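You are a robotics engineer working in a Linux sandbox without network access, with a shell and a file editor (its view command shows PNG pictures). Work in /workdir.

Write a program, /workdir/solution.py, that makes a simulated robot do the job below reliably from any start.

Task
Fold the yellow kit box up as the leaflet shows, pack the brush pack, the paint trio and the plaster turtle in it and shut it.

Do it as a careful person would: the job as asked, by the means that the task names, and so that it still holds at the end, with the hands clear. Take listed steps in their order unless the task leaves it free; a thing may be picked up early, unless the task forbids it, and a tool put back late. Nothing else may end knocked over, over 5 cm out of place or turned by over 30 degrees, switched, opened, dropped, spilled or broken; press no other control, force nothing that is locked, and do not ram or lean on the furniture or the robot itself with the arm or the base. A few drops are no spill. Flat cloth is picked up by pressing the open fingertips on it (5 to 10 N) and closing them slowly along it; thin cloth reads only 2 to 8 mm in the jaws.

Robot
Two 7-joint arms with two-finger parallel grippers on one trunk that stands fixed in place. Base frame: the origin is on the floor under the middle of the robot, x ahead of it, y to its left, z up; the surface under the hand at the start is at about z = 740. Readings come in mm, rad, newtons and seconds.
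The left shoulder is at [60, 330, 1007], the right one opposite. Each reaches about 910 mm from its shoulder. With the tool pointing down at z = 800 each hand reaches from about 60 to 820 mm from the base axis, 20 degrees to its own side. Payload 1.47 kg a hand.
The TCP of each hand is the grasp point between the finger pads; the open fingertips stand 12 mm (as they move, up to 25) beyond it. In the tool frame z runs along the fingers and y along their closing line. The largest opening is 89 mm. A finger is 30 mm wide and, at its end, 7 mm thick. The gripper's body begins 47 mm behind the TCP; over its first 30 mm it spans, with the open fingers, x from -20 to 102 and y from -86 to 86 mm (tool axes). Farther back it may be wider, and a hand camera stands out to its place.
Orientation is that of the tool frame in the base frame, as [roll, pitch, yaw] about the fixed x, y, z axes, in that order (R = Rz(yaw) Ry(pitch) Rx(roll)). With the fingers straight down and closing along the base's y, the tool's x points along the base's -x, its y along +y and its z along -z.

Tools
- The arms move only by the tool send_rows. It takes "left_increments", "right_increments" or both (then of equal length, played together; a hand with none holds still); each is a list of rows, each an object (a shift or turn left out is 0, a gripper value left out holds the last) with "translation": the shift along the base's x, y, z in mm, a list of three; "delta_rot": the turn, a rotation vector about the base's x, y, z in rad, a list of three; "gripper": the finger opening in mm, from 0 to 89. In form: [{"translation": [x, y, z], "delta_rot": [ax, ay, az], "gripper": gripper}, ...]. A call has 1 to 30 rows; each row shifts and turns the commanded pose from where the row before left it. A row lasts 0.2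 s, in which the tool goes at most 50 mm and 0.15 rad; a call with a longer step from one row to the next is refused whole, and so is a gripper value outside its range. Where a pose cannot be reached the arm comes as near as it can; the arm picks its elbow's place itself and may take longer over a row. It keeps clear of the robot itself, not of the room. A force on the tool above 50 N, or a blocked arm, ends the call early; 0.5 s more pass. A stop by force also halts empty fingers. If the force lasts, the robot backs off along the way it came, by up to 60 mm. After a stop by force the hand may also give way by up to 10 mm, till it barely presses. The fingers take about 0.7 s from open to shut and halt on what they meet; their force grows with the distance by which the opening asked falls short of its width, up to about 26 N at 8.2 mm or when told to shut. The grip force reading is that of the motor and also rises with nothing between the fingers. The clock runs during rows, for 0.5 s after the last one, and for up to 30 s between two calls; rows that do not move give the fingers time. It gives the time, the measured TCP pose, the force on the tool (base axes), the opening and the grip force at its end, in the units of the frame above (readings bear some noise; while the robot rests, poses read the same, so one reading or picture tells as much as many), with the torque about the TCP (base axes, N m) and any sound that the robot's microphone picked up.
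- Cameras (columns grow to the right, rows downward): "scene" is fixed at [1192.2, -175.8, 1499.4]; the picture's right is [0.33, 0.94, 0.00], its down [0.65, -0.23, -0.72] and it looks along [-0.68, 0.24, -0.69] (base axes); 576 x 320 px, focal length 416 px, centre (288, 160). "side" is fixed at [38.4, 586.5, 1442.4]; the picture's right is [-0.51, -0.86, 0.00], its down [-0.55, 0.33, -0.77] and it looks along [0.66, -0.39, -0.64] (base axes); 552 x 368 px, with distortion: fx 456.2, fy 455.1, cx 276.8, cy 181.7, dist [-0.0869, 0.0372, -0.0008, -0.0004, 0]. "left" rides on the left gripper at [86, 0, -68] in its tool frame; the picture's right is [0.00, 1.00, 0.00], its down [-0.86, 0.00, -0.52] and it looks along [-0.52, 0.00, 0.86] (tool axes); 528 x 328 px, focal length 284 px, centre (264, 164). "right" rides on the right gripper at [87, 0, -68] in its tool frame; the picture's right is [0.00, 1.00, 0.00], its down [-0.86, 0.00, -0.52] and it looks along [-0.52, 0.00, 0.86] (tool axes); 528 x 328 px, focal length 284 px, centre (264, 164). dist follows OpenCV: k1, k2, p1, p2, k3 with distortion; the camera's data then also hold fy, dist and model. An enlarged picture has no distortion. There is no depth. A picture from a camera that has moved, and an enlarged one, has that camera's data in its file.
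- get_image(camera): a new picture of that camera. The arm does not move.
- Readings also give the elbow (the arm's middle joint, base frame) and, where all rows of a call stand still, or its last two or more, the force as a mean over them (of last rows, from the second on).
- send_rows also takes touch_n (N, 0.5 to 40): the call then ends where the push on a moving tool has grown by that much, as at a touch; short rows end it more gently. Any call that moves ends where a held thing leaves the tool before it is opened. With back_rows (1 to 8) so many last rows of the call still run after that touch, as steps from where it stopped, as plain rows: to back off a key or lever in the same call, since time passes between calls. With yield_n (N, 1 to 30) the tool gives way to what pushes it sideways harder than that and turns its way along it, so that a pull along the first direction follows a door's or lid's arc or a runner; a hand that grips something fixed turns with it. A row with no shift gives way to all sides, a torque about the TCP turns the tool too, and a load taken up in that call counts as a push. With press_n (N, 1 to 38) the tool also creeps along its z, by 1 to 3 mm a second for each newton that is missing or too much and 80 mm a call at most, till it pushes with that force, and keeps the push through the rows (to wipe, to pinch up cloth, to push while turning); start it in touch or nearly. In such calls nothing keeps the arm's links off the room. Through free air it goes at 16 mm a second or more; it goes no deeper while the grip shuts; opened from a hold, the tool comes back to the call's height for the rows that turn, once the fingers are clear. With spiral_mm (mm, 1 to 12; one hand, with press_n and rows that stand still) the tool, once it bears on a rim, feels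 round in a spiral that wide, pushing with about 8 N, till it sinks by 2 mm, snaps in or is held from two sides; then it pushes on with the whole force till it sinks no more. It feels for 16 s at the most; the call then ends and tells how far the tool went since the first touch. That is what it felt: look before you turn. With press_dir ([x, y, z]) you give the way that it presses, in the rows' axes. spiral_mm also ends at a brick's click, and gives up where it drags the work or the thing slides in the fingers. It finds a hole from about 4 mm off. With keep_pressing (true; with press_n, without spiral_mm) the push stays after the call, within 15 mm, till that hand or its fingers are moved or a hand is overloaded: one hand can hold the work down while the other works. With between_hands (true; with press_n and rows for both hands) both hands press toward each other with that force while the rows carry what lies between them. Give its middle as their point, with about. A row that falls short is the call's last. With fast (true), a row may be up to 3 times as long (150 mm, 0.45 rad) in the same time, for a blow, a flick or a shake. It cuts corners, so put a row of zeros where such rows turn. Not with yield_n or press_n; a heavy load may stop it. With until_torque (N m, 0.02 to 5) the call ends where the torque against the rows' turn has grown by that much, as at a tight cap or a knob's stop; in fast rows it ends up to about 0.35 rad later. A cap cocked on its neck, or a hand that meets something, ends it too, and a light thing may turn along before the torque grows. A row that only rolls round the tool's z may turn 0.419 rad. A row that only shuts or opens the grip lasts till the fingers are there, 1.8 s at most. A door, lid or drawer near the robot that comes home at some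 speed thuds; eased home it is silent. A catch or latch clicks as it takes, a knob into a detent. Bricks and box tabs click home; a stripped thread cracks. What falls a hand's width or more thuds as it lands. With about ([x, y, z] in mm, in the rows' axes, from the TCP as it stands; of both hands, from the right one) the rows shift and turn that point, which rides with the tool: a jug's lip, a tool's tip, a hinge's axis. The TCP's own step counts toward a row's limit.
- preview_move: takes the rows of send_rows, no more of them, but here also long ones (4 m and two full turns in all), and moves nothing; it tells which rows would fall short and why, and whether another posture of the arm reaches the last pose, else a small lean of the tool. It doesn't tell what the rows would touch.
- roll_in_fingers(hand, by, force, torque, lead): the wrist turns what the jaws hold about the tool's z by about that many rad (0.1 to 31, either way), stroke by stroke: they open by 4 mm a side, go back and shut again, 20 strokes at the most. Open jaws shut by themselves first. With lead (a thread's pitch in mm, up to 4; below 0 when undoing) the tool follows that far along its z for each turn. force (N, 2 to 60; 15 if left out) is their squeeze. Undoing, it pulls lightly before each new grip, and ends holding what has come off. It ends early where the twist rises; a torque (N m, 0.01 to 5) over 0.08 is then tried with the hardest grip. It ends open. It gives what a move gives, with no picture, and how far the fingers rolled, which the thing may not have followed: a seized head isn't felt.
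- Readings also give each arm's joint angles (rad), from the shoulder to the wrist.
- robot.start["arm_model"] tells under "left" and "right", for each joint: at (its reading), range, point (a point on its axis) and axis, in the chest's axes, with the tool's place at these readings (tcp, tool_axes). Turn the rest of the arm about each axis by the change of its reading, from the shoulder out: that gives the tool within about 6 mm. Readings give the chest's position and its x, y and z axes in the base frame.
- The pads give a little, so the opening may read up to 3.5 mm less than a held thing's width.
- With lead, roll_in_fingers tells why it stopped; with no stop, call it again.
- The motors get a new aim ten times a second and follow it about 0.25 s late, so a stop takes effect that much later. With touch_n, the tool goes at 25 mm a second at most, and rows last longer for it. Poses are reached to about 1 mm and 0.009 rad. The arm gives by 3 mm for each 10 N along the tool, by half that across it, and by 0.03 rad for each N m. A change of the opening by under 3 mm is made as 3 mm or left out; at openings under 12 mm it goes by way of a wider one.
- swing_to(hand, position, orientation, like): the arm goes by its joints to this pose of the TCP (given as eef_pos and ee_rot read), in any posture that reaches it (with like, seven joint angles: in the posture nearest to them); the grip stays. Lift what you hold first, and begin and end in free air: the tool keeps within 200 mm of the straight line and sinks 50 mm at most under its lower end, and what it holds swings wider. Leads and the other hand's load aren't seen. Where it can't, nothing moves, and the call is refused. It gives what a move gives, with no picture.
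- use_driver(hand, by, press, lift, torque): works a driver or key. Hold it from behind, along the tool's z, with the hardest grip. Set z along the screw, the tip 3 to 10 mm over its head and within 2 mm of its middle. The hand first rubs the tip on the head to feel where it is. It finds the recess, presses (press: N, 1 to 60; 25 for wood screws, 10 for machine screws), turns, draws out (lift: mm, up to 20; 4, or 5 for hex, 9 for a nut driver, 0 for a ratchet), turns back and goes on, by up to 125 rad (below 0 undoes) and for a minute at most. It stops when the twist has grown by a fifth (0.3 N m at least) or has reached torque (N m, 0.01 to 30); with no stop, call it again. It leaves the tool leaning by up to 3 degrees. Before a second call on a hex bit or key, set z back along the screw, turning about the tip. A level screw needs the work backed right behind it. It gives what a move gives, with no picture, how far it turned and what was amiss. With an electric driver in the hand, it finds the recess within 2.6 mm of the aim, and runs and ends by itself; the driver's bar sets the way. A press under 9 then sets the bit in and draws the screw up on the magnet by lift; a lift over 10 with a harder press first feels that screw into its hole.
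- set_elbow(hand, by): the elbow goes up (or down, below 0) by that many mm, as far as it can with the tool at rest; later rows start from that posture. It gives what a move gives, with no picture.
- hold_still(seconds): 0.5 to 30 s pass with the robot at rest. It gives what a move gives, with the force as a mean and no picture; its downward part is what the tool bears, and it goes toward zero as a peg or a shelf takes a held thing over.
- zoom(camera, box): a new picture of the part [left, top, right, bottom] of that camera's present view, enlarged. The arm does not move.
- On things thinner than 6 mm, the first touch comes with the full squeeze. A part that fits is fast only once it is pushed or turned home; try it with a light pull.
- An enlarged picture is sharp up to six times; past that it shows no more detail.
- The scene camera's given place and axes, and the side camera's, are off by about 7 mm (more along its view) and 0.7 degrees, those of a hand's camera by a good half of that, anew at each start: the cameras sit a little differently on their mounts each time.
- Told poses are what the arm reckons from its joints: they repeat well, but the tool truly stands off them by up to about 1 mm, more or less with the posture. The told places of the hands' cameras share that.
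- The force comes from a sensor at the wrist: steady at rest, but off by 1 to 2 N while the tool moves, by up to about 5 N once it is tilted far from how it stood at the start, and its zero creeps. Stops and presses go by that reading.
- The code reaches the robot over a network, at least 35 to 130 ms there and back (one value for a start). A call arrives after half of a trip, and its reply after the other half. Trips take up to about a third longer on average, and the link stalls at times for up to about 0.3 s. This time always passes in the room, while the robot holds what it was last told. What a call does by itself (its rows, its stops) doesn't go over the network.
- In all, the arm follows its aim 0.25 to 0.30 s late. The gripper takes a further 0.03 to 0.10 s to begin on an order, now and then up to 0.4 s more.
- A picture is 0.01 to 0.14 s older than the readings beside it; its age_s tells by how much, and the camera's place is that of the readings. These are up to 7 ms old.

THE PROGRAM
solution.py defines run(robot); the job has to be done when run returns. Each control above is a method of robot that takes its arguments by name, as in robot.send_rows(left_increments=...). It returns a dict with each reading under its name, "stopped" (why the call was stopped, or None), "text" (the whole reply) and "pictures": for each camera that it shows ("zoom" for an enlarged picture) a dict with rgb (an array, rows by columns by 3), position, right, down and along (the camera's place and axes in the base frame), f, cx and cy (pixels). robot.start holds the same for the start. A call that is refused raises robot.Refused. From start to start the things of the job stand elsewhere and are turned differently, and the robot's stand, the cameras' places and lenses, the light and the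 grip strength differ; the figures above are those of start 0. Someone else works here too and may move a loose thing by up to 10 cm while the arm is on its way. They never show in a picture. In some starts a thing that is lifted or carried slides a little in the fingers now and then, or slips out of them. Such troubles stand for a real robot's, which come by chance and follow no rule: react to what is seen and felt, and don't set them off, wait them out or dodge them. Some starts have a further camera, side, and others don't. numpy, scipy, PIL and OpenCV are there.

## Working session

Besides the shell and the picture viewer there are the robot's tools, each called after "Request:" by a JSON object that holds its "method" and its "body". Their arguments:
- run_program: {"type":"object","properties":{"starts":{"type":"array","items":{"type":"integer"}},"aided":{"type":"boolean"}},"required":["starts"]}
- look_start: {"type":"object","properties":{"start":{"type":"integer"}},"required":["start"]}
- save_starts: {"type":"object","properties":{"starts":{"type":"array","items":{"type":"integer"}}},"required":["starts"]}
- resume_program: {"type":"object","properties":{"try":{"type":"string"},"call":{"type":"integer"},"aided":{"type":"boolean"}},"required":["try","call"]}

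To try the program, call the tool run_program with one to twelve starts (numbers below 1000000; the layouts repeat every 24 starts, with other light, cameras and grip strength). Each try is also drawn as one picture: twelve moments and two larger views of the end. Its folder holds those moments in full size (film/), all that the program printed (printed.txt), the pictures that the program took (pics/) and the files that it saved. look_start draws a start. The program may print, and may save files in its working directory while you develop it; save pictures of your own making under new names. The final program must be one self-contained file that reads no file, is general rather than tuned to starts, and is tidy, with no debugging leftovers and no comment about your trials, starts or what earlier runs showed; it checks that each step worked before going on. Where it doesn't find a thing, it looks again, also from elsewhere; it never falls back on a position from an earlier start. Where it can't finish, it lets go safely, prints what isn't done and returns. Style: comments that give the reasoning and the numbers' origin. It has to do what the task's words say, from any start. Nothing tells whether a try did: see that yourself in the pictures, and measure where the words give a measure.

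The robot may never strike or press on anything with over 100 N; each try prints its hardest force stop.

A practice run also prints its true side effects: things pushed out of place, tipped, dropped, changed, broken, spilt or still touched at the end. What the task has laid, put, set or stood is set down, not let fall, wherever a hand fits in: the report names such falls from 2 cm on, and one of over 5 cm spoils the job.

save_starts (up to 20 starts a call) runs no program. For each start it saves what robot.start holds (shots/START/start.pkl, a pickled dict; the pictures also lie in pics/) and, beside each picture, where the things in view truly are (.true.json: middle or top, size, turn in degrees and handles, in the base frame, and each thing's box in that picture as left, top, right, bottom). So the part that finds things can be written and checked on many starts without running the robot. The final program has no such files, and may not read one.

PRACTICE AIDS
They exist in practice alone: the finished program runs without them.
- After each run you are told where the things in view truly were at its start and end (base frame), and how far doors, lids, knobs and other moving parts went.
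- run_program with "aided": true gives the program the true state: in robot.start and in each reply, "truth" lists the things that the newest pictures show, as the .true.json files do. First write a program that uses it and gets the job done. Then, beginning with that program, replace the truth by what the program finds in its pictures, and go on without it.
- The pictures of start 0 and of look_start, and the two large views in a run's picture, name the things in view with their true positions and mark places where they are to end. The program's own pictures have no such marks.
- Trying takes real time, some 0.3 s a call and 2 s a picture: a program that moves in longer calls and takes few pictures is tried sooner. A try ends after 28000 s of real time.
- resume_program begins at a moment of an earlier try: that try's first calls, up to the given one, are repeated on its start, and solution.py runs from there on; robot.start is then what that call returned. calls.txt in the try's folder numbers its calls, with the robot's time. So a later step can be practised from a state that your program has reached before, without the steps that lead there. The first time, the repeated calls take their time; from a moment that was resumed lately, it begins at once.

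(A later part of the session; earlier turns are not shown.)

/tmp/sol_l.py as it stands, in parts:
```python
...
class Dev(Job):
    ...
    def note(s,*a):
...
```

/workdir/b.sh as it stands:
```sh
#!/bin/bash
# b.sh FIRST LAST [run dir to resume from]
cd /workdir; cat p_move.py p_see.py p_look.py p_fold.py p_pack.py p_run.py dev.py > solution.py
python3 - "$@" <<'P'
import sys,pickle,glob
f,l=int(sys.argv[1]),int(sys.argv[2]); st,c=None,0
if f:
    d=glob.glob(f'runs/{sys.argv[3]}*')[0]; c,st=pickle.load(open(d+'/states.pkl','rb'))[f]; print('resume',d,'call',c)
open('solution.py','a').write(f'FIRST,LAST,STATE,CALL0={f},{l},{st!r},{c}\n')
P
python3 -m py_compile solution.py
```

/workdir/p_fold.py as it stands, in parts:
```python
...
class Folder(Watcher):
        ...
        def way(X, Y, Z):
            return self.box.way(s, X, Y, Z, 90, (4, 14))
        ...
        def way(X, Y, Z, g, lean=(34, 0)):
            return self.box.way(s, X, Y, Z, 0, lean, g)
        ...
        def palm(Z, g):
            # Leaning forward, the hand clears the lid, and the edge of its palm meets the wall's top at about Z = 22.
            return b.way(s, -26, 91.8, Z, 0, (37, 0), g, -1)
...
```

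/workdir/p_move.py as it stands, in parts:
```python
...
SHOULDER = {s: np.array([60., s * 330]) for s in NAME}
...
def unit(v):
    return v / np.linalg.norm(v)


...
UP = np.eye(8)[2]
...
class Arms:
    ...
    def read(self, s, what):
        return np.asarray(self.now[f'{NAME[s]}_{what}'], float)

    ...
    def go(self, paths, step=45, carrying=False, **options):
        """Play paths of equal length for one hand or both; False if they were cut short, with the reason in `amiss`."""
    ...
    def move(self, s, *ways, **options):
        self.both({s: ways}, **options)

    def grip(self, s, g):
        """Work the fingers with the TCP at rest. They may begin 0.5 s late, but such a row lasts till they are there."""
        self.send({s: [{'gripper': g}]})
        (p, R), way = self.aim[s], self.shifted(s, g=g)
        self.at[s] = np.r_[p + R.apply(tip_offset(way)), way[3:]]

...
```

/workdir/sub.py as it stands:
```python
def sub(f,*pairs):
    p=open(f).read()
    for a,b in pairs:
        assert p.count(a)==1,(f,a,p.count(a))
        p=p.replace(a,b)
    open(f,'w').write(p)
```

```bash
cd /workdir && sed -n 291,600p p_fold.py
```

```text
            a.move(s, *[back(t, 142) for t in range(54, 135, 8)], back(134, 100), back(138, 60), back(140))
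            self.overbend(s, -1)
            a.move(s, back(138, 60), back(130, 100), *[back(t, 142) for t in range(122, 69, -13)], back(75, 250))
        if self.bent['front'] < 82:
            a.move(s, self.box.way(s, 30, 30, 235), self.box.way(s, 70, 30, 130), front(30, 75), front(5, 62))
            a.move(s, front(8, 52), front(20, 48), front(35, 45), *[front(t) for t in range(50, 141, 15)], step=15)
            self.overbend(s, 1)
            a.move(s, *[front(t) for t in range(140, 79, -15)], front(80) + 70 * UP)
        self.bent.update(front=88, back=88, lid=0)
        self.look(s, 'front', 'back')
        self.expect('front', 78)
        self.expect('back', 78)
        a.lift_off(LEFT)
        a.move(LEFT, self.box.way(LEFT, 0, 170, 110, 30, (0, 30)))

    def sweep(self, s, way, last):
        """Swing an upright flap, hinged at X = 52 and Y = 88, inward by about 160 degrees with the fingertip.

        way(X, Y, back) places the fingertip, X counting toward the flap's wall; `back` leans the hand over that wall.
        The hand leans far outward, so that only the tip comes between the walls.
        """
        a = self.arms
        arc = [way(68, 131, 14), way(47, 127, 14), way(30, 113, 8), way(11, 95, 0), way(11, 80, 0), way(15, 66, 0), last]
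        a.move(s, *arc, step=15)
        self.note('swept', a.read(s, 'wrist_force'))
        a.wait(3)
        return arc[-2:2:-1]

    def ears(self, s):
        a, ears = self.arms, {-1: ('back ear', s), 1: ('front ear', s)}
        self.hold_floor(-s)
        self.look(s, *[ear for ear in ears.values() if ear in self.bent])
        a.move(s, self.box.way(s, 0, 200, 130, 40, (0, 30)))
        for end, ear in ears.items():
            def way(X, Y, back, Z=13):
                # The tip stays low on the ear, where the push doesn't tip the wall that bears it.
                return self.box.way(s, end * X, Y, Z, 0, (end * back, 53))
            if self.bent.get(ear, 0) < 70:
                self.bent[ear] = 90
                a.move(s, way(45, 175, 0, 50), way(100, 165, 14, 20), way(98, 128, 14))
                a.move(s, *self.sweep(s, way, way(26, 57, min(0, 8 * end))), way(11, 135, 0, 35))
        a.move(s, self.box.way(s, 10, 180, 110, 30, (0, 30)))
        self.look(s, *ears.values())
        for ear in ears.values():
            self.expect(ear, 70)

    def seat(self, s):
        """Push the long walls upright again. Folding the ears leaves them leaning out, and ears that stick up jam a lock."""
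        a, b = self.arms, self.box

        def front(*args):
            return self.behind(s, 1, *args)

        def back(t, r=142):
            return self.behind(s, -1, t, r, aside=20)  # the other arm passes close by here
        a.move(s, b.way(s, 95, 120, 90), front(60, 80), front(60), front(80))
        a.move(s, front(96), step=8)
        a.move(s, front(70), front(70, 90), b.way(s, 40, 200, 140), b.way(s, -140, 200, 140), back(60, 150), back(75))
        a.move(s, back(97), step=15)
        a.move(s, back(65), b.way(s, -130, 200, 140), b.way(s, 0, 220, 120))
        self.bent.update(front=90, back=90)
        self.note('seated')

    def beside(self, s, Y, Z, lean, g, tilt=5):
        """A way point for the outer pad of a hand that works on a side wall, leaning outward by `lean`."""
        return self.box.way(s, 8, Y, Z, 0, (tilt, lean), g, -1)

    def raise_side(self, s):
        """Raise the flat outer wall with the inner one as a handle; the outer pad then keeps it up as the jaws open."""
        a = self.arms

        def flap(r, z, lean, tilt=5):
            return self.beside(s, 151.7 + r, z, lean, 50, tilt)

        def carry(t, g=0):
            # The outer wall, 56 mm high, stands t degrees over the table, the inner one d; the top between is 4.9 mm.
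            d = 76 + 14 * t / 90
            top = t + (d - t) / 5
            return self.beside(s, 91.8 + 56 * cos(t) + 4.9 * cos(top), 1 + 56 * sin(t) + 4.9 * sin(top), 90 - d, g)
        self.take_flap(s, ('inner', s), flap, L=53.6, preload=4.8, depth=42, pinch=lambda g: carry(10, g), X=0)
        self.bent.update({('outer', s): 50, ('top', s): 15, ('inner', s): 15})
        a.move(s, *[carry(t) for t in range(20, 91, 10)])
        for g in (25, 50, 75):
            a.grip(s, g)
            a.move(s, carry(90, g))

    def push_up(self, s, *approach):
        """Push an outer wall that has sprung back to about 50 degrees upright again, with the open jaws astride it."""
        self.arms.move(s, *[self.beside(s, *place, 85) for place in (*approach, (148, 40, 35), (135, 22, 35))])
        arc = [(90.8 + 46 * cos(t) + sin(t), 1 + 46 * sin(t) - cos(t), 35 + t / 9) for t in (40, 60, 75, 90)]
        self.arms.move(s, *[self.beside(s, *place, 85) for place in arc], step=15)

    def fold_over(self, s):
        """Fold the inner wall of an upright side over the ears."""
        a = self.arms
        # The outer pad pushes close to the top, so that the crease below the narrow top yields as well as the one above.
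        for Y, Z, lean in ((86, 69, 5), (80, 66, 10), (74, 62, 15), (68, 57, 20), (63, 50, 20), (59, 42, 20), (57, 34, 20)):
            a.move(s, self.beside(s, Y, Z, lean, 75))
        self.note('over', a.read(s, 'wrist_force'))
        a.wait(2)
        a.move(s, self.beside(s, 58, 60, 22, 85), self.beside(s, 75, 85, 26, 85))
        self.bent.update({('outer', s): 50, ('top', s): 56, ('inner', s): 26})

    def lock_side(self, s):
        """Roll the inner wall down between the jaws, and push its two tabs home with the palm on the wall's top."""
        a, b = self.arms, self.box

        def way(*args):
            return self.beside(s, *args)

        def palm(Z, g):
            # Leaning forward, the hand clears the lid, and the edge of its palm meets the wall's top at about Z = 22.
            return b.way(s, -26, 91.8, Z, 0, (37, 0), g, -1)
        self.push_up(s, (105, 85, 30), (135, 62, 35))
        a.move(s, way(91.8, 48, 47, 68), way(91.8, 48, 47, 50), step=15)
        a.move(s, way(91.8, 46, 22, 42), way(91.8, 39, 5, 34), way(91.8, 29, 0, 26), step=8)
        self.note('rolled', a.read(s, 'wrist_force'))
        a.move(s, palm(31, 26), palm(33, 20), palm(35, 14), palm(35, 14), step=12)
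        # Press lightly till the jaws shut on the doubled wall, so that the tabs don't catch on the floor; then with
        # 30 N, at 1.8 N a millimetre. Opening the jaws now and then lets the walls slide between the pads.
        a.heard, Z, force = '', 18, 8
        for g in (14, 0, 0, 12) + (0, 0, 12) * 6:
            low = palm(Z, g)
            low[:2] -= (22 - Z) * .2 * unit(low[:2] - SHOULDER[s])
            whole = a.go({s: [low] * 7}, step=6)
            self.note('palm', Z, g, a.read(s, 'wrist_force'), a.read(s, 'grip_width'), a.heard)
            if a.heard.count('click') >= 2:
                break
            if g == 0:
                force = 30 if a.read(s, 'grip_width') < 8.5 else 8
            Z = np.clip(Z - (force - a.read(s, 'wrist_force')[2]) / 1.8, -14, 24) if whole else Z + 6
        low[6] = 12
        a.move(s, low + 4 * UP, low + 4 * UP, low + 8 * UP)
        a.move(s, palm(28, 12), step=10)
        a.move(s, *[b.way(s, -26, 88.3, 28, 0, (37, 0), 26)] * 2, b.way(s, 5, 88.3, 85, 0, (20, 0), 26))
        self.note('locked', a.heard)
        if 'click' not in a.heard:
            raise Trouble('the tabs of the side wall do not click home')
        for crease in ('outer', 'top', 'inner', 'front ear', 'back ear'):
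            self.bent.pop((crease, s), None)
            self.locked[crease, s] = 90
        a.move(s, b.way(s, 20, 130, 140, 40, (10, 10), 50))

    def side_wall(self, s):
        outer, top, inner = ('outer', s), ('top', s), ('inner', s)
        if outer not in self.locked:
            self.hold_floor(-s)
            if outer in self.bent or not self.locked:
                self.seat(s)
            if outer in self.bent:
                # A half-raised wall tells little about where the box stands, so only its angles are taken from this look.
                box = self.box
                self.look(s, outer, top, inner)
                self.box = box
            if self.bent.get(outer, 0) < 25:
                self.raise_side(s)
                self.fold_over(s)
            elif self.bent[top] + self.bent[inner] < 62:
                self.push_up(s, (170, 130, 35), (160, 50, 35))
                self.arms.move(s, self.beside(s, 91.8, 58, 5, 75), step=15)
                self.fold_over(s)
            self.lock_side(s)
        # A wall that isn't locked would lean far out, and the box would not fit its model.
        self.look(s)
        self.release()

    def tuck(self):
        """Bend the tuck with the right hand, while the left one holds the upright lid across the crease of its wing."""
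        a, s = self.arms, RIGHT

        def hold(out, g):
            return self.box.way(LEFT, -53, 72 + out * sin(60), 110 + out * cos(60), 90, (0, 60), g)

        def push(t, g=60):
            # The front fingertip is on the tuck, 36 mm from its crease, which is 158 mm up; the tuck is bent by t degrees.
            X = -53 + 36 * sin(t) - cos(t) - 6.5 * np.clip(2 * cos(t), 0, 1)
            return self.box.way(s, X, 8, 158.4 + 36 * cos(t) + 4 * sin(t), 90, (0, 15), g, 1)
        if self.astray():
            self.slide_box(0)
        self.rest(s)
        self.look(LEFT, 'tuck')
        a.move(LEFT, hold(110, 40), hold(75, 40), *[hold(0, g) for g in (40, 20, 0, 0, 0)])
        self.note('wing held', a.read(LEFT, 'wrist_force'), a.read(LEFT, 'grip_width'))
        if a.read(LEFT, 'grip_width') < CARD / 2:
            raise Trouble('the fingers missed the lid')
        a.move(s, push(-15) + 42 * UP, push(-15))
        a.move(s, *[push(t, min(60, 195 - 1.2 * t)) for t in np.linspace(-15, 135, 15)], step=15)
        a.wait(3)
        self.note('tuck bent', a.read(s, 'wrist_force'))
        a.move(s, *[push(t) for t in (120, 105, 90, 70, 45)], push(45) + 40 * UP)
        a.move(LEFT, hold(0, 20), hold(0, 40), hold(0, 40), hold(90, 40), self.box.way(LEFT, -20, 220, 160, 30, (0, 50)))
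        self.bent['tuck'] = 77
        self.look(s, 'tuck')
        self.expect('tuck', 55)

    def wing(self, s):
        a, wing = self.arms, ('wing', s)

        def way(X, Y, back, Z=100):
            # A wing is like an ear of the back wall, but higher up and with its crease 6 mm further in.
            return self.box.way(s, -1 - X, Y - 6, Z, 0, (-back, 53))
        self.hold_wall(-s)
        self.look(s)
        a.move(s, way(20, 210, 0, 130), way(100, 175, 14), way(98, 128, 14))
        a.move(s, *self.sweep(s, way, way(28, 58, -8)), way(5, 150, 0, 120))
        self.bent[wing] = 90
        self.look(s, wing)
        self.expect(wing, 78)  # any flatter, and it would land on the side wall

    def lower_lid(self, s, begin):
        """Take the lid and the tuck between the open fingers, and swing them down from `begin` to 71 degrees."""
        a, b = self.arms, self.box

        def on_lid(t, along, off, lean, g, pad=0):
            # The lid is t degrees from upright; the place is given from its hinge, and the lean from the lid.
            X, Z = turned([off, along], -t) + [-52, 57.5]
            return b.way(s, X, 22, Z, 90 + (t + lean) / 7.5, (t + lean, 15), g, pad)

        def push(bend, g):
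            return on_lid(begin, 104.9 + 28 * cos(bend), 28 * sin(bend) - cos(bend), -30, g, 1)

        def vee(t):
            # A fingertip is on the lid and one on the tuck, 28 mm from their crease, and they hold it at 122 degrees:
            # so the tuck's edge passes inside the front wall.
            deep = 28 * cos(29) - 4
            return on_lid(t, 101.4 - deep * cos(29), deep * sin(29), -29, 56 * sin(29) + 2)
        a.move(s, b.way(s, -70, 150, 215, 60, (-10, 25), 60), on_lid(begin, 157.5, -23, -30, 60))
        a.move(s, push(40, 60), push(60, 56), push(80, 48), push(95, 41), push(110, 36), step=10)
        self.note('tuck bent', a.read(s, 'wrist_force'))
        for t in [begin] + [t for t in (11, 22, 33, 40, 46, 52, 59, 65, 71) if t > begin]:
            if t > 33:
                self.release()  # the wing is about to come down where the other hand holds the wall
            a.move(s, vee(t), step=10 if t <= 33 else 8)
            self.note('vee', t, a.read(s, 'wrist_force'))

    def shut(self):
        a, s = self.arms, RIGHT

        def top(t, lean=-5, g=60):
            # The rear fingertip is on the lid, 73 mm from its hinge; the lid is t degrees from upright.
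            return self.box.way(s, -52 + 73 * sin(t) - cos(t), 22, 62 + 73 * cos(t), 90 + lean / 7.5, (lean, 15), g, -1)
        if not self.holder:
            self.look(s, 'lid')
        if self.bent['lid'] < 20:
            self.hold_wall(-s)
        if self.bent['lid'] < 70:
            self.lower_lid(s, self.bent['lid'] if self.bent['lid'] > 8 else 0)
            a.move(s, top(72, 38, 32), top(73, 22, 48), top(75, 5), step=10)
        else:
            a.move(s, top(60) + 40 * UP, top(65))
        # Aiming past flat makes up for what the arm gives. The friction of the tuck and the wings then holds the lid.
        for t in (80, 85, 89, 92, 95, 98):
            a.move(s, top(t), step=6)
            self.note('top', t, a.read(s, 'wrist_force'))
        a.wait(4)
        a.move(s, a.shifted(s, 15), a.shifted(s, 100))
        self.bent['lid'] = 90
        self.look(s, 'lid')
        self.expect('lid', 84)  # the fit reads a flat lid as 86 to 90 degrees
        self.rest(*NAME)
```

```bash
cd /workdir && cat p_pack.py p_run.py
```

```text
# ---------------------------------------------------------------------------------------------------- packing

WIDTH = {BRUSH: 22, PAINT: 22, TURTLE: 48}
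LOW = {BRUSH: 6, PAINT: 6, TURTLE: 2}  # the fingertips' height in the grasp; the turtle is taken by its legs
# X, Y, az and lean of the hand that sets each thing down in the box: the brush pack along the front wall, the paint
# trio along a side wall, the turtle beside it with its head to the lid. All lie flat on the floor, leave a gap at
# the walls for the tuck and the wings, and let the hand in between the walls and past the lid.
BERTH = {BRUSH: (25, -17, 90, (-6, 0)), PAINT: (-9, 55, 6, (10, -5)), TURTLE: (-14, 15, 0, (12, 0))}
NOD = {BRUSH: 0, PAINT: 8, TURTLE: 5}  # the hand's forward lean in the grasp, to suit its lean in the box
OVER = 82  # the fingertips' height when a thing passes over the 57 mm walls


class Lost(Exception):
    """A thing was missed, or has slipped out of the fingers."""


class Packer(Folder):
    """Moves the three things."""

    def __init__(self, robot):
        super().__init__(robot)
        self.paint_side = RIGHT
        self.load = self.grasped = None  # the thing in the fingers, and the way point at which it was taken

    def hand_for(self, name):
        return self.paint_side * (-1 if name == TURTLE else 1)

    def grasp(self, name):
        """The way point for a grasp, and whether the thing then sits in the hand as its berth needs."""
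        s, place = self.hand_for(name), self.things[name]
        out = place.xy - SHOULDER[s]
        bearing = np.degrees(np.arctan2(out[1], out[0]))
        az, other = sorted((wrap(place.yaw + half - bearing) for half in (0, 180)), key=lambda az: abs(az - s * 35))
        fits = True
        if name == TURTLE and abs(wrap(az + bearing - place.yaw)) < 90:
            # Its head has to point away from the camera, if the wrist can turn that far.
            fits = abs(other) < 140
            az = other if fits else az
        way = np.array([*place.xy, TABLE, az + bearing, *turned([NOD[name], 0], az + bearing), 0, 0])
        leaned = within_reach(s, way.copy())
        return leaned, fits and np.abs(leaned - way).max() < 3

    def clear_y(self, name):
        """Where the box must stand for the open hand to get at the thing past the lid's wings; None if it does."""
        X, Y = self.box.into(self.things[name].xy)
        # The knuckles need 120 mm beside the wing's 130. Further out than 160 mm the box would meet parked things.
        y = np.clip(self.box.xy[1] + Y - np.copysign(250, Y), -160, 160)
        return y if self.locked and abs(X) < 220 and (self.box.xy[1] - y) * np.sign(Y) > 20 else None

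    def hover(self, name):
        """Bring the open hand over the thing, and follow it if it has moved."""
        s = self.hand_for(name)
        for _ in range(6):
            before = self.things[name]
            for Z in (80, 200):
                if name in self.inside or self.clear_y(name) is not None:
                    raise Lost
                way = self.grasp(name)[0]
                way[2], way[6] = TABLE + Z, 89
                self.arms.move(s, within_reach(s, way))
                if self.spot(name, [self.view(s)]):
                    break
            else:
                self.search(name)
            after = self.things[name]
            if Z == 80 and np.linalg.norm(after.xy - before.xy) < 15 and abs(sin(after.yaw - before.yaw)) < .3:
                return
        raise Trouble(f'the {name} does not stay in view')

    def pick(self, name):
        """Take the thing from the table, with a last look from close by."""
        s, aimed, low = self.hand_for(name), self.things[name], self.grasp(name)[0]
        # A leaning hand has to stay higher, by what the lowest corner of its fingers dips.
        along, across = turned(low[4:6], -low[3])
        low[2] += LOW[name] + 8 * abs(sin(along)) + (WIDTH[name] / 2 + 4) * abs(sin(across))
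        low[6] = WIDTH[name] + 20
        self.arms.move(s, low + 35 * UP)
        if self.spot(name, [self.view(s)]) and np.linalg.norm(self.things[name].xy - aimed.xy) > 7:
            raise Lost
        self.lift(name, low)

    def lift(self, name, low):
        a, s, width = self.arms, self.hand_for(name), WIDTH[name]
        if not a.go({s: [low]}, step=12, touch_n=10) and a.measured(s)[2] > low[2] + 8:
            raise Lost
        # The jaws give their full force from 8 mm under the thing's width.
        a.move(s, *[a.shifted(s, g=g) for g in (width + 8, width - 10, width - 10, width - 10)])
        self.note('gripped', a.read(s, 'grip_width'), a.read(s, 'grip_force'), a.read(s, 'wrist_force'))
        self.load, self.grasped = name, a.at[s].copy()
        self.carry(a.shifted(s, 28), step=15)

    def in_hand(self):
        """The frame of the thing in the fingers."""
        way = self.arms.at[self.hand_for(self.load)]
        return Frame(*way[:2], self.things[self.load].yaw + way[3] - self.grasped[3])

    def carry(self, *ways, step=30, **options):
        a, name = self.arms, self.load
        s = self.hand_for(name)
        whole = a.go({s: ways}, step=step, carrying=True, **options)
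        self.note('carried', a.read(s, 'grip_width'), a.read(s, 'wrist_force'), a.measured(s)[2] - TABLE)
        # Lying on its side a thing is up to 6 mm narrower; empty jaws are 10 mm narrower.
        if a.read(s, 'grip_width') < WIDTH[name] - 8 or 'held thing' in a.amiss:
            self.put(name, self.in_hand())
            self.load = None
            raise Lost
        if not whole and not options:
            raise Trouble(f'the way with the {name} was blocked ({a.amiss})')

    def lower(self):
        """Lower the load till it stands; gives how much higher that is than where it was taken."""
        s = self.hand_for(self.load)
        self.carry(self.arms.shifted(s, Z=self.grasped[2] - TABLE - 2), step=5, touch_n=3)
        return self.arms.measured(s)[2] - self.grasped[2]

    def let_go(self):
        """Open the fingers only a little, as there may be walls and other things beside them."""
        a, name = self.arms, self.load
        s, g = self.hand_for(name), WIDTH[name] + 5
        self.put(name, self.in_hand())
        self.load = None
        a.move(s, *[a.shifted(s, g=g)] * 3, a.shifted(s, 26, g=g), step=12)

    def room(self):
        """The cells that are out of the way: of the hands beside the box, and of the blank on its way to the pivot."""
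        lane = np.abs(GRID[..., 1]) < 285
        if not self.locked:
            slide = [*(self.pivot() - self.box.out(MIDDLE)), 0]
            lane |= grown(footprint([np.r_[part, part + slide] for part in placed(FLAT, self.box.pose)]), 25)
        return ~lane

    def parking_place(self, name, yaw):
        """A free place with room for the fingers round the thing, as near as may be to the middle of the hand's reach."""
        s = self.hand_for(name)
        good = self.room() & ~grown(~self.free, 20)
        for other in set(SOLIDS) - {name} - set(self.inside):
            good &= ~grown(self.cells(other), 45)
        shape = cv2.dilate(stencil(SOLIDS[name], yaw, 80 // CELL), np.ones((5, 5)))
        good = cv2.erode(np.uint8(good), shape, borderValue=0) > 0
        good &= np.linalg.norm(GRID[..., :2] - SHOULDER[s], axis=2) < 650
        if not good.any():
            raise Trouble(f'there is no room to put the {name} aside')
        return min(GRID[good][:, :2], key=lambda p: np.hypot(p[0] - 560, p[1] - s * 330))

    def park(self):
        """Carry the load to a free place, turned so that it is easy to take from there."""
        a, name = self.arms, self.load
        s = self.hand_for(name)
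        way, yaw = a.at[s].copy(), self.things[name].yaw
        # A turtle that is held the wrong way round is turned far enough to be taken the right way next time.
        az = np.copysign(100, way[3]) if name == TURTLE and abs(wrap(way[3] - yaw)) < 90 else 0
        if np.abs(turned(way[4:6], -way[3]) - [NOD[name], 0]).max() > 3:
            az = way[3]  # the hand leans back for reach, and could not lean as much another way
        goal = self.parking_place(name, yaw + az - way[3])
        self.carry(np.r_[goal, way[2], az, turned(way[4:6], az - way[3]), way[6:]])
        self.lower()
        self.let_go()

    def clear_table(self):
        a = self.arms
        self.paint_side = LEFT if self.things[PAINT].xy[1] > 0 else RIGHT
        # The outer things go first, since the inner ones are carried past their places.
        for name in sorted(SOLIDS, key=lambda name: -abs(self.things[name].xy[1])):
            s = self.hand_for(name)
            for _ in range(6):
                if not (self.cells(name) & ~self.room()).any():
                    break
                try:
                    self.hover(name)
                    self.pick(name)
                    self.park()
                except Lost:
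                    a.move(s, a.shifted(s, g=a.at[s][6] + 12))
                a.move(s, within_reach(s, a.shifted(s, Z=80)))
                self.hover(name)
            else:
                raise Trouble(f'the {name} could not be put aside')
        self.rest(*NAME)

    def stowed(self, name):
        """Whether the thing lies at its berth, and clear of where the tuck and the wings go down inside the walls."""
        if name not in self.inside:
            return False
        place, (X, Y, *_) = self.inside[name], BERTH[name]
        outline = place.out(np.vstack(SOLIDS[name])[:, :2])
        near = np.linalg.norm(place.xy - [X, self.hand_for(name) * Y]) < 12
        return near and outline[:, 0].max() < 46 and np.abs(outline[:, 1]).max() < 81

    def stow(self, name, stack):
        """Bring the thing to its berth, from the table or from a wrong place in the box.

        If it comes to stand more than `stack` mm too high, it is on a wall or on another thing, and is taken back.
        """
        a, s = self.arms, self.hand_for(name)
        X, Y, az, lean = BERTH[name]

        def way(X, Y, Z, g=WIDTH[name] - 10, turn=0):
            return self.box.way(s, X, Y, Z, az + turn, lean, g)
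        if name in self.inside:
            # Between the walls the hand can't turn far; the closing jaws turn the thing the rest of the way.
            place, g = self.inside[name], WIDTH[name] + 11
            at = np.clip(place.xy * [1, s], [-16, -55], [max(X, 5), 55])
            turn = np.clip(wrap(2 * (s * place.yaw - az)) / 2, -30, 30)
            self.things[name] = Frame(*self.box.out(place.xy), self.box.yaw + place.yaw)
            a.move(s, way(30, 140, 200, g), way(30, 100, 90, g), way(*at, 70, g, turn))
            self.lift(name, way(*at, LOW[name] + CARD + 2, g, turn))
            path = [a.at[s], way(X, Y, 36)]
        else:
            a.move(s, self.box.way(s, 30, 260, 200, g=89))
            self.hover(name)
            fits = self.grasp(name)[1]
            self.pick(name)
            if not fits:
                self.park()
                return
            # It stays low till it is near the wall, so that it wouldn't fall far.
            path = [a.at[s], way(25, 200, 45), way(25, 170, OVER), way(max(X, 5), 100, OVER), way(X, Y, OVER)]
        self.carry(*path[1:])
        if self.lower() > stack:
            self.carry(*path[::-1])
            self.lower()
            self.let_go()
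            raise Lost
        self.let_go()

    def pack(self):
        a, hand = self.arms, None
        goes, mends = dict.fromkeys(BERTH, 0), dict.fromkeys(BERTH, 0)
        while True:
            # A thing that is in the box but a little off its berth is left so after two goes at mending that.
            left = [name for name in BERTH if not (self.stowed(name) or name in self.inside and mends[name] == 2)]
            if not left:
                return
            name, s = left[0], self.hand_for(left[0])
            goes[name] += 1
            mends[name] += name in self.inside and mends[name] < 2
            if goes[name] > 8:
                raise Trouble(f'the {name} could not be packed')
            y = None if name in self.inside else self.clear_y(name)
            if y is None and self.astray() and (name in self.inside or goes[name] == 1):
                y = 0
            if y is not None:
                self.slide_box(y)
            if y is not None or s != hand:
                self.rest(-s)
                self.look_in(s)
            hand, doubted = s, []
            try:
                self.stow(name, stack=10 if goes[name] < 4 else 30)
            except Lost:
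                doubted = list(self.inside)
            # Out by the way it came, and see where the thing is; after a mishap, the others in the box too.
            g, Y = max(a.at[s][6], WIDTH[name] + 5), max(s * self.box.into(a.at[s][:2])[1], 100)
            a.move(s, a.shifted(s, g=g), a.shifted(s, max(TABLE + 75 - a.at[s][2], 0), g=g),
                   *[within_reach(s, self.box.way(s, 30, *at, *BERTH[name][2:], g)) for at in ((Y, 90), (Y + 40, 200))])
            view = self.look_in(s)
            for other in {name, *doubted}:
                if not self.spot(other, [view]) and other == name and name in doubted:
                    self.search(name)
            self.note('packed', name, self.box.into(self.things[name].xy), wrap(self.things[name].yaw - self.box.yaw), self.stowed(name))


# ---------------------------------------------------------------------------------------------------- the job

class Job(Packer):
    def steps(self):
        """The leaflet's order. Each step looks at what is done already, so it can be begun again."""
        return [('finding the blank and the things', self.take_bearings),
                ('making room', self.clear_table),
                ('squaring the blank', self.align),
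                ('raising the front and back walls', self.long_walls),
                ('folding the right ears in', lambda: self.ears(RIGHT)),
                ('folding the left ears in', lambda: self.ears(LEFT)),
                ('locking the left side wall', lambda: self.side_wall(LEFT)),
                ('locking the right side wall', lambda: self.side_wall(RIGHT)),
                ('packing the three things', self.pack),
                ('bending the tuck', self.tuck),
                ('bending the left wing', lambda: self.wing(LEFT)),
                ('bending the right wing', lambda: self.wing(RIGHT)),
                ('shutting the lid', self.shut)]

    def withdraw(self):
        """Set down what is carried, let go of the card and take both hands clear, from wherever a step broke off."""
        a, self.holder = self.arms, None
        with suppress(Trouble, Lost, self.robot.Refused):
            if self.load:
                self.lower()
                self.let_go()
        self.load = None
        for s in NAME:
            with suppress(Trouble, self.robot.Refused):
                # Back along the fingers, as they may be under a flap or astride a wall.
                back = a.pose(s)[1].apply([0, 0, -15]).tolist()
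                a.at[s][6] = g = float(min(a.read(s, 'grip_width') + 20, 89))
                a.send({s: [{'gripper': g}] * 3 + [{'translation': back}] * 4})
                a.resync(s)
                a.go({s: [within_reach(s, a.shifted(s, Z=240))]})
        for s in NAME:
            with suppress(Trouble, self.robot.Refused):
                self.rest(s)

    def attempt(self, what, step):
        for _ in range(3):
            try:
                step()
                return True
            except (Trouble, self.robot.Refused) as trouble:
                print(f'While {what}: {trouble}.')
                self.note('TROUBLE', repr(trouble)[:200], [f'{f.name}:{f.lineno}' for f in _tb.extract_tb(trouble.__traceback__)][1:])
                self.withdraw()
        return False


def run(robot):
    job = Job(robot)
    steps = job.steps()
    for k, (what, step) in enumerate(steps):
        if not job.attempt(what, step):
            print('Not done: ' + '; '.join(what for what, _ in steps[k:]) + '.')
            return
    print('The box is folded, packed and shut.')
```

```bash
cd /workdir && cat dev.py && ls runs | tail -14
```

```text
import pickle as _pk, base64 as _b64, zlib as _zl, traceback as _tb
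np.set_printoptions(precision=1, suppress=True, linewidth=250)
SH={'front wall':'front','back wall':'back','lid':'lid','tuck flap':'tuck'}
for _n,_s in (('right',1),('left',-1)):
    for _k,_v in {'front ear':'front ear','back ear':'back ear','outer wall':'outer','wall top':'top','inner wall':'inner','lid wing':'wing'}.items(): SH[f'{_n} {_k}']=(_v,_s)
def sh(k): return k if isinstance(k,str) else 'LR'[k[1]<0]+''.join(w[0] for w in k[0].split())
FIRST,LAST,STATE,CALL0=0,99,None,0
class Count:
    def __init__(s,r): s.r,s.n,s.truth=r,CALL0,None; s.start=r.start; s.Refused=r.Refused
    def __getattr__(s,k):
        f=getattr(s.r,k)
        def g(**kw):
            s.n+=1; x=f(**kw); s.truth=x.get('truth') or s.truth
            if x.get('stopped') and 'asked' not in x['stopped']: print('   STOP',s.n,x['stopped'][:110],file=LOG)
            if x.get('heard'): print('   HEARD',s.n,x['heard'],file=LOG)
            return x
        return g
class Dev(Job):
    def truth(s):
        t=s.robot.truth or []
        if isinstance(t,dict): t=t['things']
        return {x['name'].replace('yellow kit box ',''):x for x in t}
    def ang(s):
        t=s.truth(); b=t.get('yellow kit box')
        return ' '.join(f"{sh(SH[k])}={t[k]['now']:.0f}" for k in SH if k in t and abs(t[k]['now'])>=1.5 and SH[k] not in s.locked)+(f" box={b['centre'][0]:.0f},{b['centre'][1]:.0f},{b['centre'][2]-741:.0f},{wrap(b['yaw']-90):.0f},{b['tilt']}" if b else '')
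    def note(s,*a):
        t=s.truth()
        if a[0]=='seen':
            _,views,first,doubt,X,merit,creases=a; b=t.get('yellow kit box'); x=X[:3]
            SEEN.append(dict(n=s.robot.n,sides=[v.side for v in views],fix=s.fix,first=first,creases=creases,doubt=doubt,locked=dict(s.locked),truth=t,box=x,bent=dict(s.bent)))
            e=''
            if b: d=x-[*b['centre'][:2],b['yaw']-90]; d[2]=wrap(d[2]); e=f'ERR{d}'
            a=('seen',x,e,f'moved{x-first[:3]}',' '.join(f'{sh(k)}={v:.0f}' for k,v in zip(creases,X[3:])),f'merit={merit}')
        if a[0] in('spot','packed') and a[1] in t: a=(*a,'true',t[a[1]]['centre'],t[a[1]]['yaw'],t[a[1]]['tilt'])
        if a[0]=='calibrated': a=(a[0],np.array(a[1])*100)
        if a[0]=='spot': a=(*a[:2],' '.join(f'{q:.2f}{p}{y}' for q,p,y in a[2]),*a[3:])
        a=[round(float(x),1) if isinstance(x,float) else x for x in a]
        print(f"{s.robot.n} t{s.arms.now['t']:.0f}",*a,'|',s.ang(),file=LOG,flush=True)
        if hasattr(type(s.robot.r),'snap') and a[0] in getattr(s.robot.r,'snaps',()): s.robot.r.snap(str(a[0]))
    def state(s):
        d={k:v for k,v in s.__dict__.items() if k not in('robot','arms','box','things','inside')}
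        d['box']=(*s.box.xy,s.box.yaw); d['things']={k:(*f.xy,f.yaw) for k,f in s.things.items()}; d['inside']={k:(*f.xy,f.yaw) for k,f in s.inside.items()}; d['at']=s.arms.at; d['aim']={k:(p,R.as_quat()) for k,(p,R) in s.arms.aim.items()}
        d['now']={k:v for k,v in s.arms.now.items() if k not in('pictures','truth','text','arm_model')}
        return _b64.b64encode(_zl.compress(_pk.dumps(d))).decode()
    def restore(s,z):
        d=_pk.loads(_zl.decompress(_b64.b64decode(z))); s.arms.at=d.pop('at'); s.arms.aim={k:(p,Rot.from_quat(q)) for k,(p,q) in d.pop('aim').items()}; s.arms.now=d.pop('now')
        s.__dict__.update(d); s.box=Frame(*d['box']); s.things={k:Frame(*v) for k,v in d['things'].items()}; s.inside={k:Frame(*v) for k,v in d.get('inside',{}).items()}
def run(robot):
    global LOG,SEEN
    LOG,SEEN=open('notes.txt','w'),[]; loc=hasattr(type(robot),'snap')
    if STATE and 'left_eef_pos' not in robot.start: robot.start.update(_pk.loads(_zl.decompress(_b64.b64decode(STATE)))['now'])
    j=Dev(Count(robot)); states={}
    if STATE: j.restore(STATE)
    try:
        for k,(what,step) in enumerate(j.steps()):
            if FIRST<=k<=LAST:
                if k:
                    states[k]=(j.robot.n,j.state())
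                    if loc: robot.save(f'/tmp/ls_{k}.pkl')
                print(f'== {k} {what} (call {j.robot.n})',file=LOG)
                if not j.attempt(what,step): raise Trouble('gave up')
        states[min(LAST+1,13)]=(j.robot.n,j.state()); print('DONE t',j.arms.now['t'])
        if loc: robot.save(f'/tmp/ls_{min(LAST+1,13)}.pkl')
    except Exception as e:
        m=('ERR',k,what,[f'{f.name}:{f.lineno}' for f in _tb.extract_tb(e.__traceback__)][1:],repr(e)[:300]); print(*m); print(*m,file=LOG)
    LOG.close(); _pk.dump(states,open('states.pkl','wb')); _pk.dump(SEEN,open('seen.pkl','wb'))
067_start142
067_start143
067_start80
068_start139
069_start120
069_start121
069_start122
069_start123
069_start125
069_start126
069_start127
069_start129
069_start130
069_start163
```

```bash
cd /workdir && for r in 069_start120 069_start126 069_start163; do echo $r; grep -n -E "palm|locked|== [678] " runs/$r/notes.txt | cut -c1-220; grep -n "seen" runs/$r/notes.txt | tail -1 | cut -c1-250; done; ls runs/069_start120; cat runs/069_start120/printed.txt
```

```text
069_start120
69:== 6 locking the left side wall (call 194)
78:230 t408 palm 18 14 [ 1.  -1.6  9.9] 16.3  | front=90 back=91 Lfe=89 Lbe=89 Lo=89 Lt=92 Li=75 Rfe=93 Rbe=89 box=508,2,0,2,0
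79:231 t410 palm 19.1 0 [ 3.1 -5.2  7.4] 6.5  | front=90 back=91 Lfe=90 Lbe=90 Lo=90 Lt=75 Li=105 Rfe=93 Rbe=89 box=508,2,0,2,0
81:232 t412 palm 6.5 0 [-2.1 -0.7 31.1] 6.5 click, click | front=90 back=91 Lfe=90 Lbe=90 Lo=90 Lt=91 Li=89 Rfe=93 Rbe=89 box=508,2,0,2,0
82:235 t416 locked click, click | front=90 back=91 Lfe=90 Lbe=90 Lo=90 Lt=96 Li=84 Rfe=93 Rbe=89 box=508,2,0,2,0
84:== 7 locking the right side wall (call 240)
94:276 t481 palm 18 14 [-2.5  0.6 14.6] 17.7  | front=90 Rfe=91 Rbe=90 Ro=89 Rt=96 Ri=68 box=504,1,0,-1,0
95:277 t484 palm 21.7 0 [2.  5.5 5.7] 7.7  | front=90 Rfe=90 Rbe=90 Ro=90 Rt=73 Ri=106 box=504,1,0,-1,0
97:278 t486 palm 8.2 0 [ 3.   7.  15.5] 6.8 click, click | front=90 Rfe=90 Rbe=90 Ro=90 Rt=90 Ri=90 box=504,1,0,-1,0
98:281 t490 locked click, click | front=90 Rfe=90 Ro=90 Rt=90 Ri=90 box=504,1,0,-1,0
100:== 8 packing the three things (call 286)
165:396 t721 seen [485.9  -2.9   0.1] ERR[-0.1  0.1  0.1] moved[ 1.  -1.6  0.5] lid=87 Rw=89 Lw=91 tuck=78 front=90 back=92 merit=[290, 290, 290] | front=89 lid=91 tuck=89 Lw=90 Rw=89 box=486,-3,0,0,0
069_start126
74:== 6 locking the left side wall (call 199)
83:235 t418 palm 18 14 [ 1.  -2.6 13.7] 17.5  | front=91 back=91 Lfe=90 Lbe=89 Lo=89 Lt=98 Li=66 Rfe=90 Rbe=74 box=508,3,0,2,0
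84:236 t421 palm 21.2 0 [ 3.5 -8.4  5.6] 6.3  | front=91 back=91 Lfe=90 Lbe=90 Lo=90 Lt=76 Li=104 Rfe=90 Rbe=74 box=508,3,0,2,0
86:237 t423 palm 7.6 0 [ 1.8 -3.3 27.4] 6.9 click, click | front=91 back=91 Lfe=90 Lbe=90 Lo=90 Lt=91 Li=89 Rfe=90 Rbe=74 box=508,3,0,2,0
87:240 t427 locked click, click | front=91 back=91 Lfe=90 Lbe=90 Lo=90 Lt=95 Li=85 Rfe=90 Rbe=74 box=508,3,0,2,0
89:== 7 locking the right side wall (call 245)
99:281 t489 palm 18 14 [ 0.1  3.4 13. ] 17.5  | front=91 Rfe=89 Rbe=89 Ro=89 Rt=98 Ri=66 box=506,1,0,1,0
100:282 t491 palm 20.8 0 [2.2 7.  8.3] 6.3  | front=91 Rfe=90 Rbe=90 Ro=90 Rt=75 Ri=105 box=506,1,0,1,0
102:283 t493 palm 8.7 0 [-2.6  6.2 31.4] 6.9 click, click | front=91 Rfe=90 Rbe=89 Ro=90 Rt=92 Ri=89 box=506,1,0,1,0
103:286 t497 locked click, click | front=91 Rfe=90 Ro=90 Rt=96 Ri=84 box=506,1,0,1,0
105:== 8 packing the three things (call 291)
181:417 t758 seen [484.4   1.2   0.8] ERR[-2.6  0.2 -0.2] moved[-1.2  1.9  0.7] lid=87 Rw=89 Lw=90 tuck=78 front=90 back=92 merit=[288, 288, 290] | front=89 lid=91 tuck=89 Lw=91 Rw=92 box=487,1,0,1,0
069_start163
62:== 6 locking the left side wall (call 162)
71:198 t353 palm 18 14 [-0.1 -0.8  9.5] 16.4  | front=90 back=86 Lfe=90 Lbe=90 Lo=90 Lt=88 Li=80 Rfe=91 Rbe=90 box=508,1,0,2,0
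72:199 t355 palm 18.8 0 [ 2.8 -6.1  4.5] 6.5  | front=90 back=86 Lfe=90 Lbe=89 Lo=90 Lt=84 Li=97 Rfe=91 Rbe=90 box=508,1,0,2,0
75:201 t359 palm 4.7 0 [ 1.1 -6.6 22.2] 6.5 click, click | front=90 back=86 Lfe=90 Lbe=89 Lo=90 Lt=89 Li=91 Rfe=91 Rbe=90 box=509,1,0,2,0
76:204 t363 locked click, click | front=90 back=87 Lfe=90 Lbe=89 Lo=90 Lt=90 Li=89 Rfe=91 Rbe=90 box=509,1,0,2,0
78:== 7 locking the right side wall (call 209)
89:246 t426 palm 18 14 [1.  1.2 6.8] 16.1  | front=90 Rfe=90 Rbe=90 Ro=90 Rt=87 Ri=81 box=505,0,0,0,0
90:247 t428 palm 17.3 0 [2.9 4.9 5.6] 6.8  | front=90 Rfe=90 Rbe=90 Ro=90 Rt=83 Ri=97 box=505,0,0,0,0
92:248 t430 palm 3.8 0 [-1.3  3.3 21.3] 6.8 click, click | front=90 Rfe=90 Rbe=90 Ro=90 Rt=91 Ri=90 box=505,0,0,0,0
93:251 t434 locked click, click | front=90 Rfe=90 Ro=90 Rt=91 Ri=89 box=505,0,0,0,0
95:== 8 packing the three things (call 256)
160:366 t660 seen [488.2   1.6  -0.1] ERR[-1.8  0.6 -0.1] moved[4.3 0.9 0.8] lid=86 Rw=89 Lw=89 tuck=78 front=89 back=92 merit=[292, 291, 291] | front=89 lid=91 tuck=89 Lw=92 Rw=91 box=490,1,0,0,0
calls.txt
film
film.png
notes.txt
pics
printed.txt
seen.pkl
solution.py
states.pkl
DONE t 726.0
```

```bash
cd /workdir && for f in move see look fold pack run; do cp p_$f.py p_${f}_c14.py; done && cat sub.py && python3 - <<'P'
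from sub import sub
sub('p_fold.py',
("""            return b.way(s, -26, 91.8, Z, 0, (37, 0), g, -1)
""","""            place = b.way(s, -26, 91.8, Z, 0, (37, 0), g, -1)
            place[:2] -= .2 * max(22 - Z, 0) * unit(place[:2] - SHOULDER[s])  # the arm gives way outward as it presses
            return place
"""),
("""            low = palm(Z, g)
            low[:2] -= (22 - Z) * .2 * unit(low[:2] - SHOULDER[s])
            whole = a.go({s: [low] * 7}, step=6)
""","""            whole = a.go({s: [palm(Z, g)] * 7}, step=6)
"""),
("""        low[6] = 12
        a.move(s, low + 4 * UP, low + 4 * UP, low + 8 * UP)
        a.move(s, palm(28, 12), step=10)
""","""        # The palm eases to 10 N before the jaws open: under the full push the freed inner wall would sink askew.
        Z = min(Z + max(a.read(s, 'wrist_force')[2] - 10, 0) / 1.8, 24)
        a.move(s, palm(Z, g), step=6)
        self.note('eased', Z, a.read(s, 'wrist_force'))
        a.grip(s, 12)
        a.move(s, palm(Z, 12), palm(28, 12), step=10)
"""))
P
./b.sh 6 7 069_start120
```

```text
def sub(f,*pairs):
    p=open(f).read()
    for a,b in pairs:
        assert p.count(a)==1,(f,a,p.count(a))
        p=p.replace(a,b)
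    open(f,'w').write(p)
resume runs/069_start120 call 194
```

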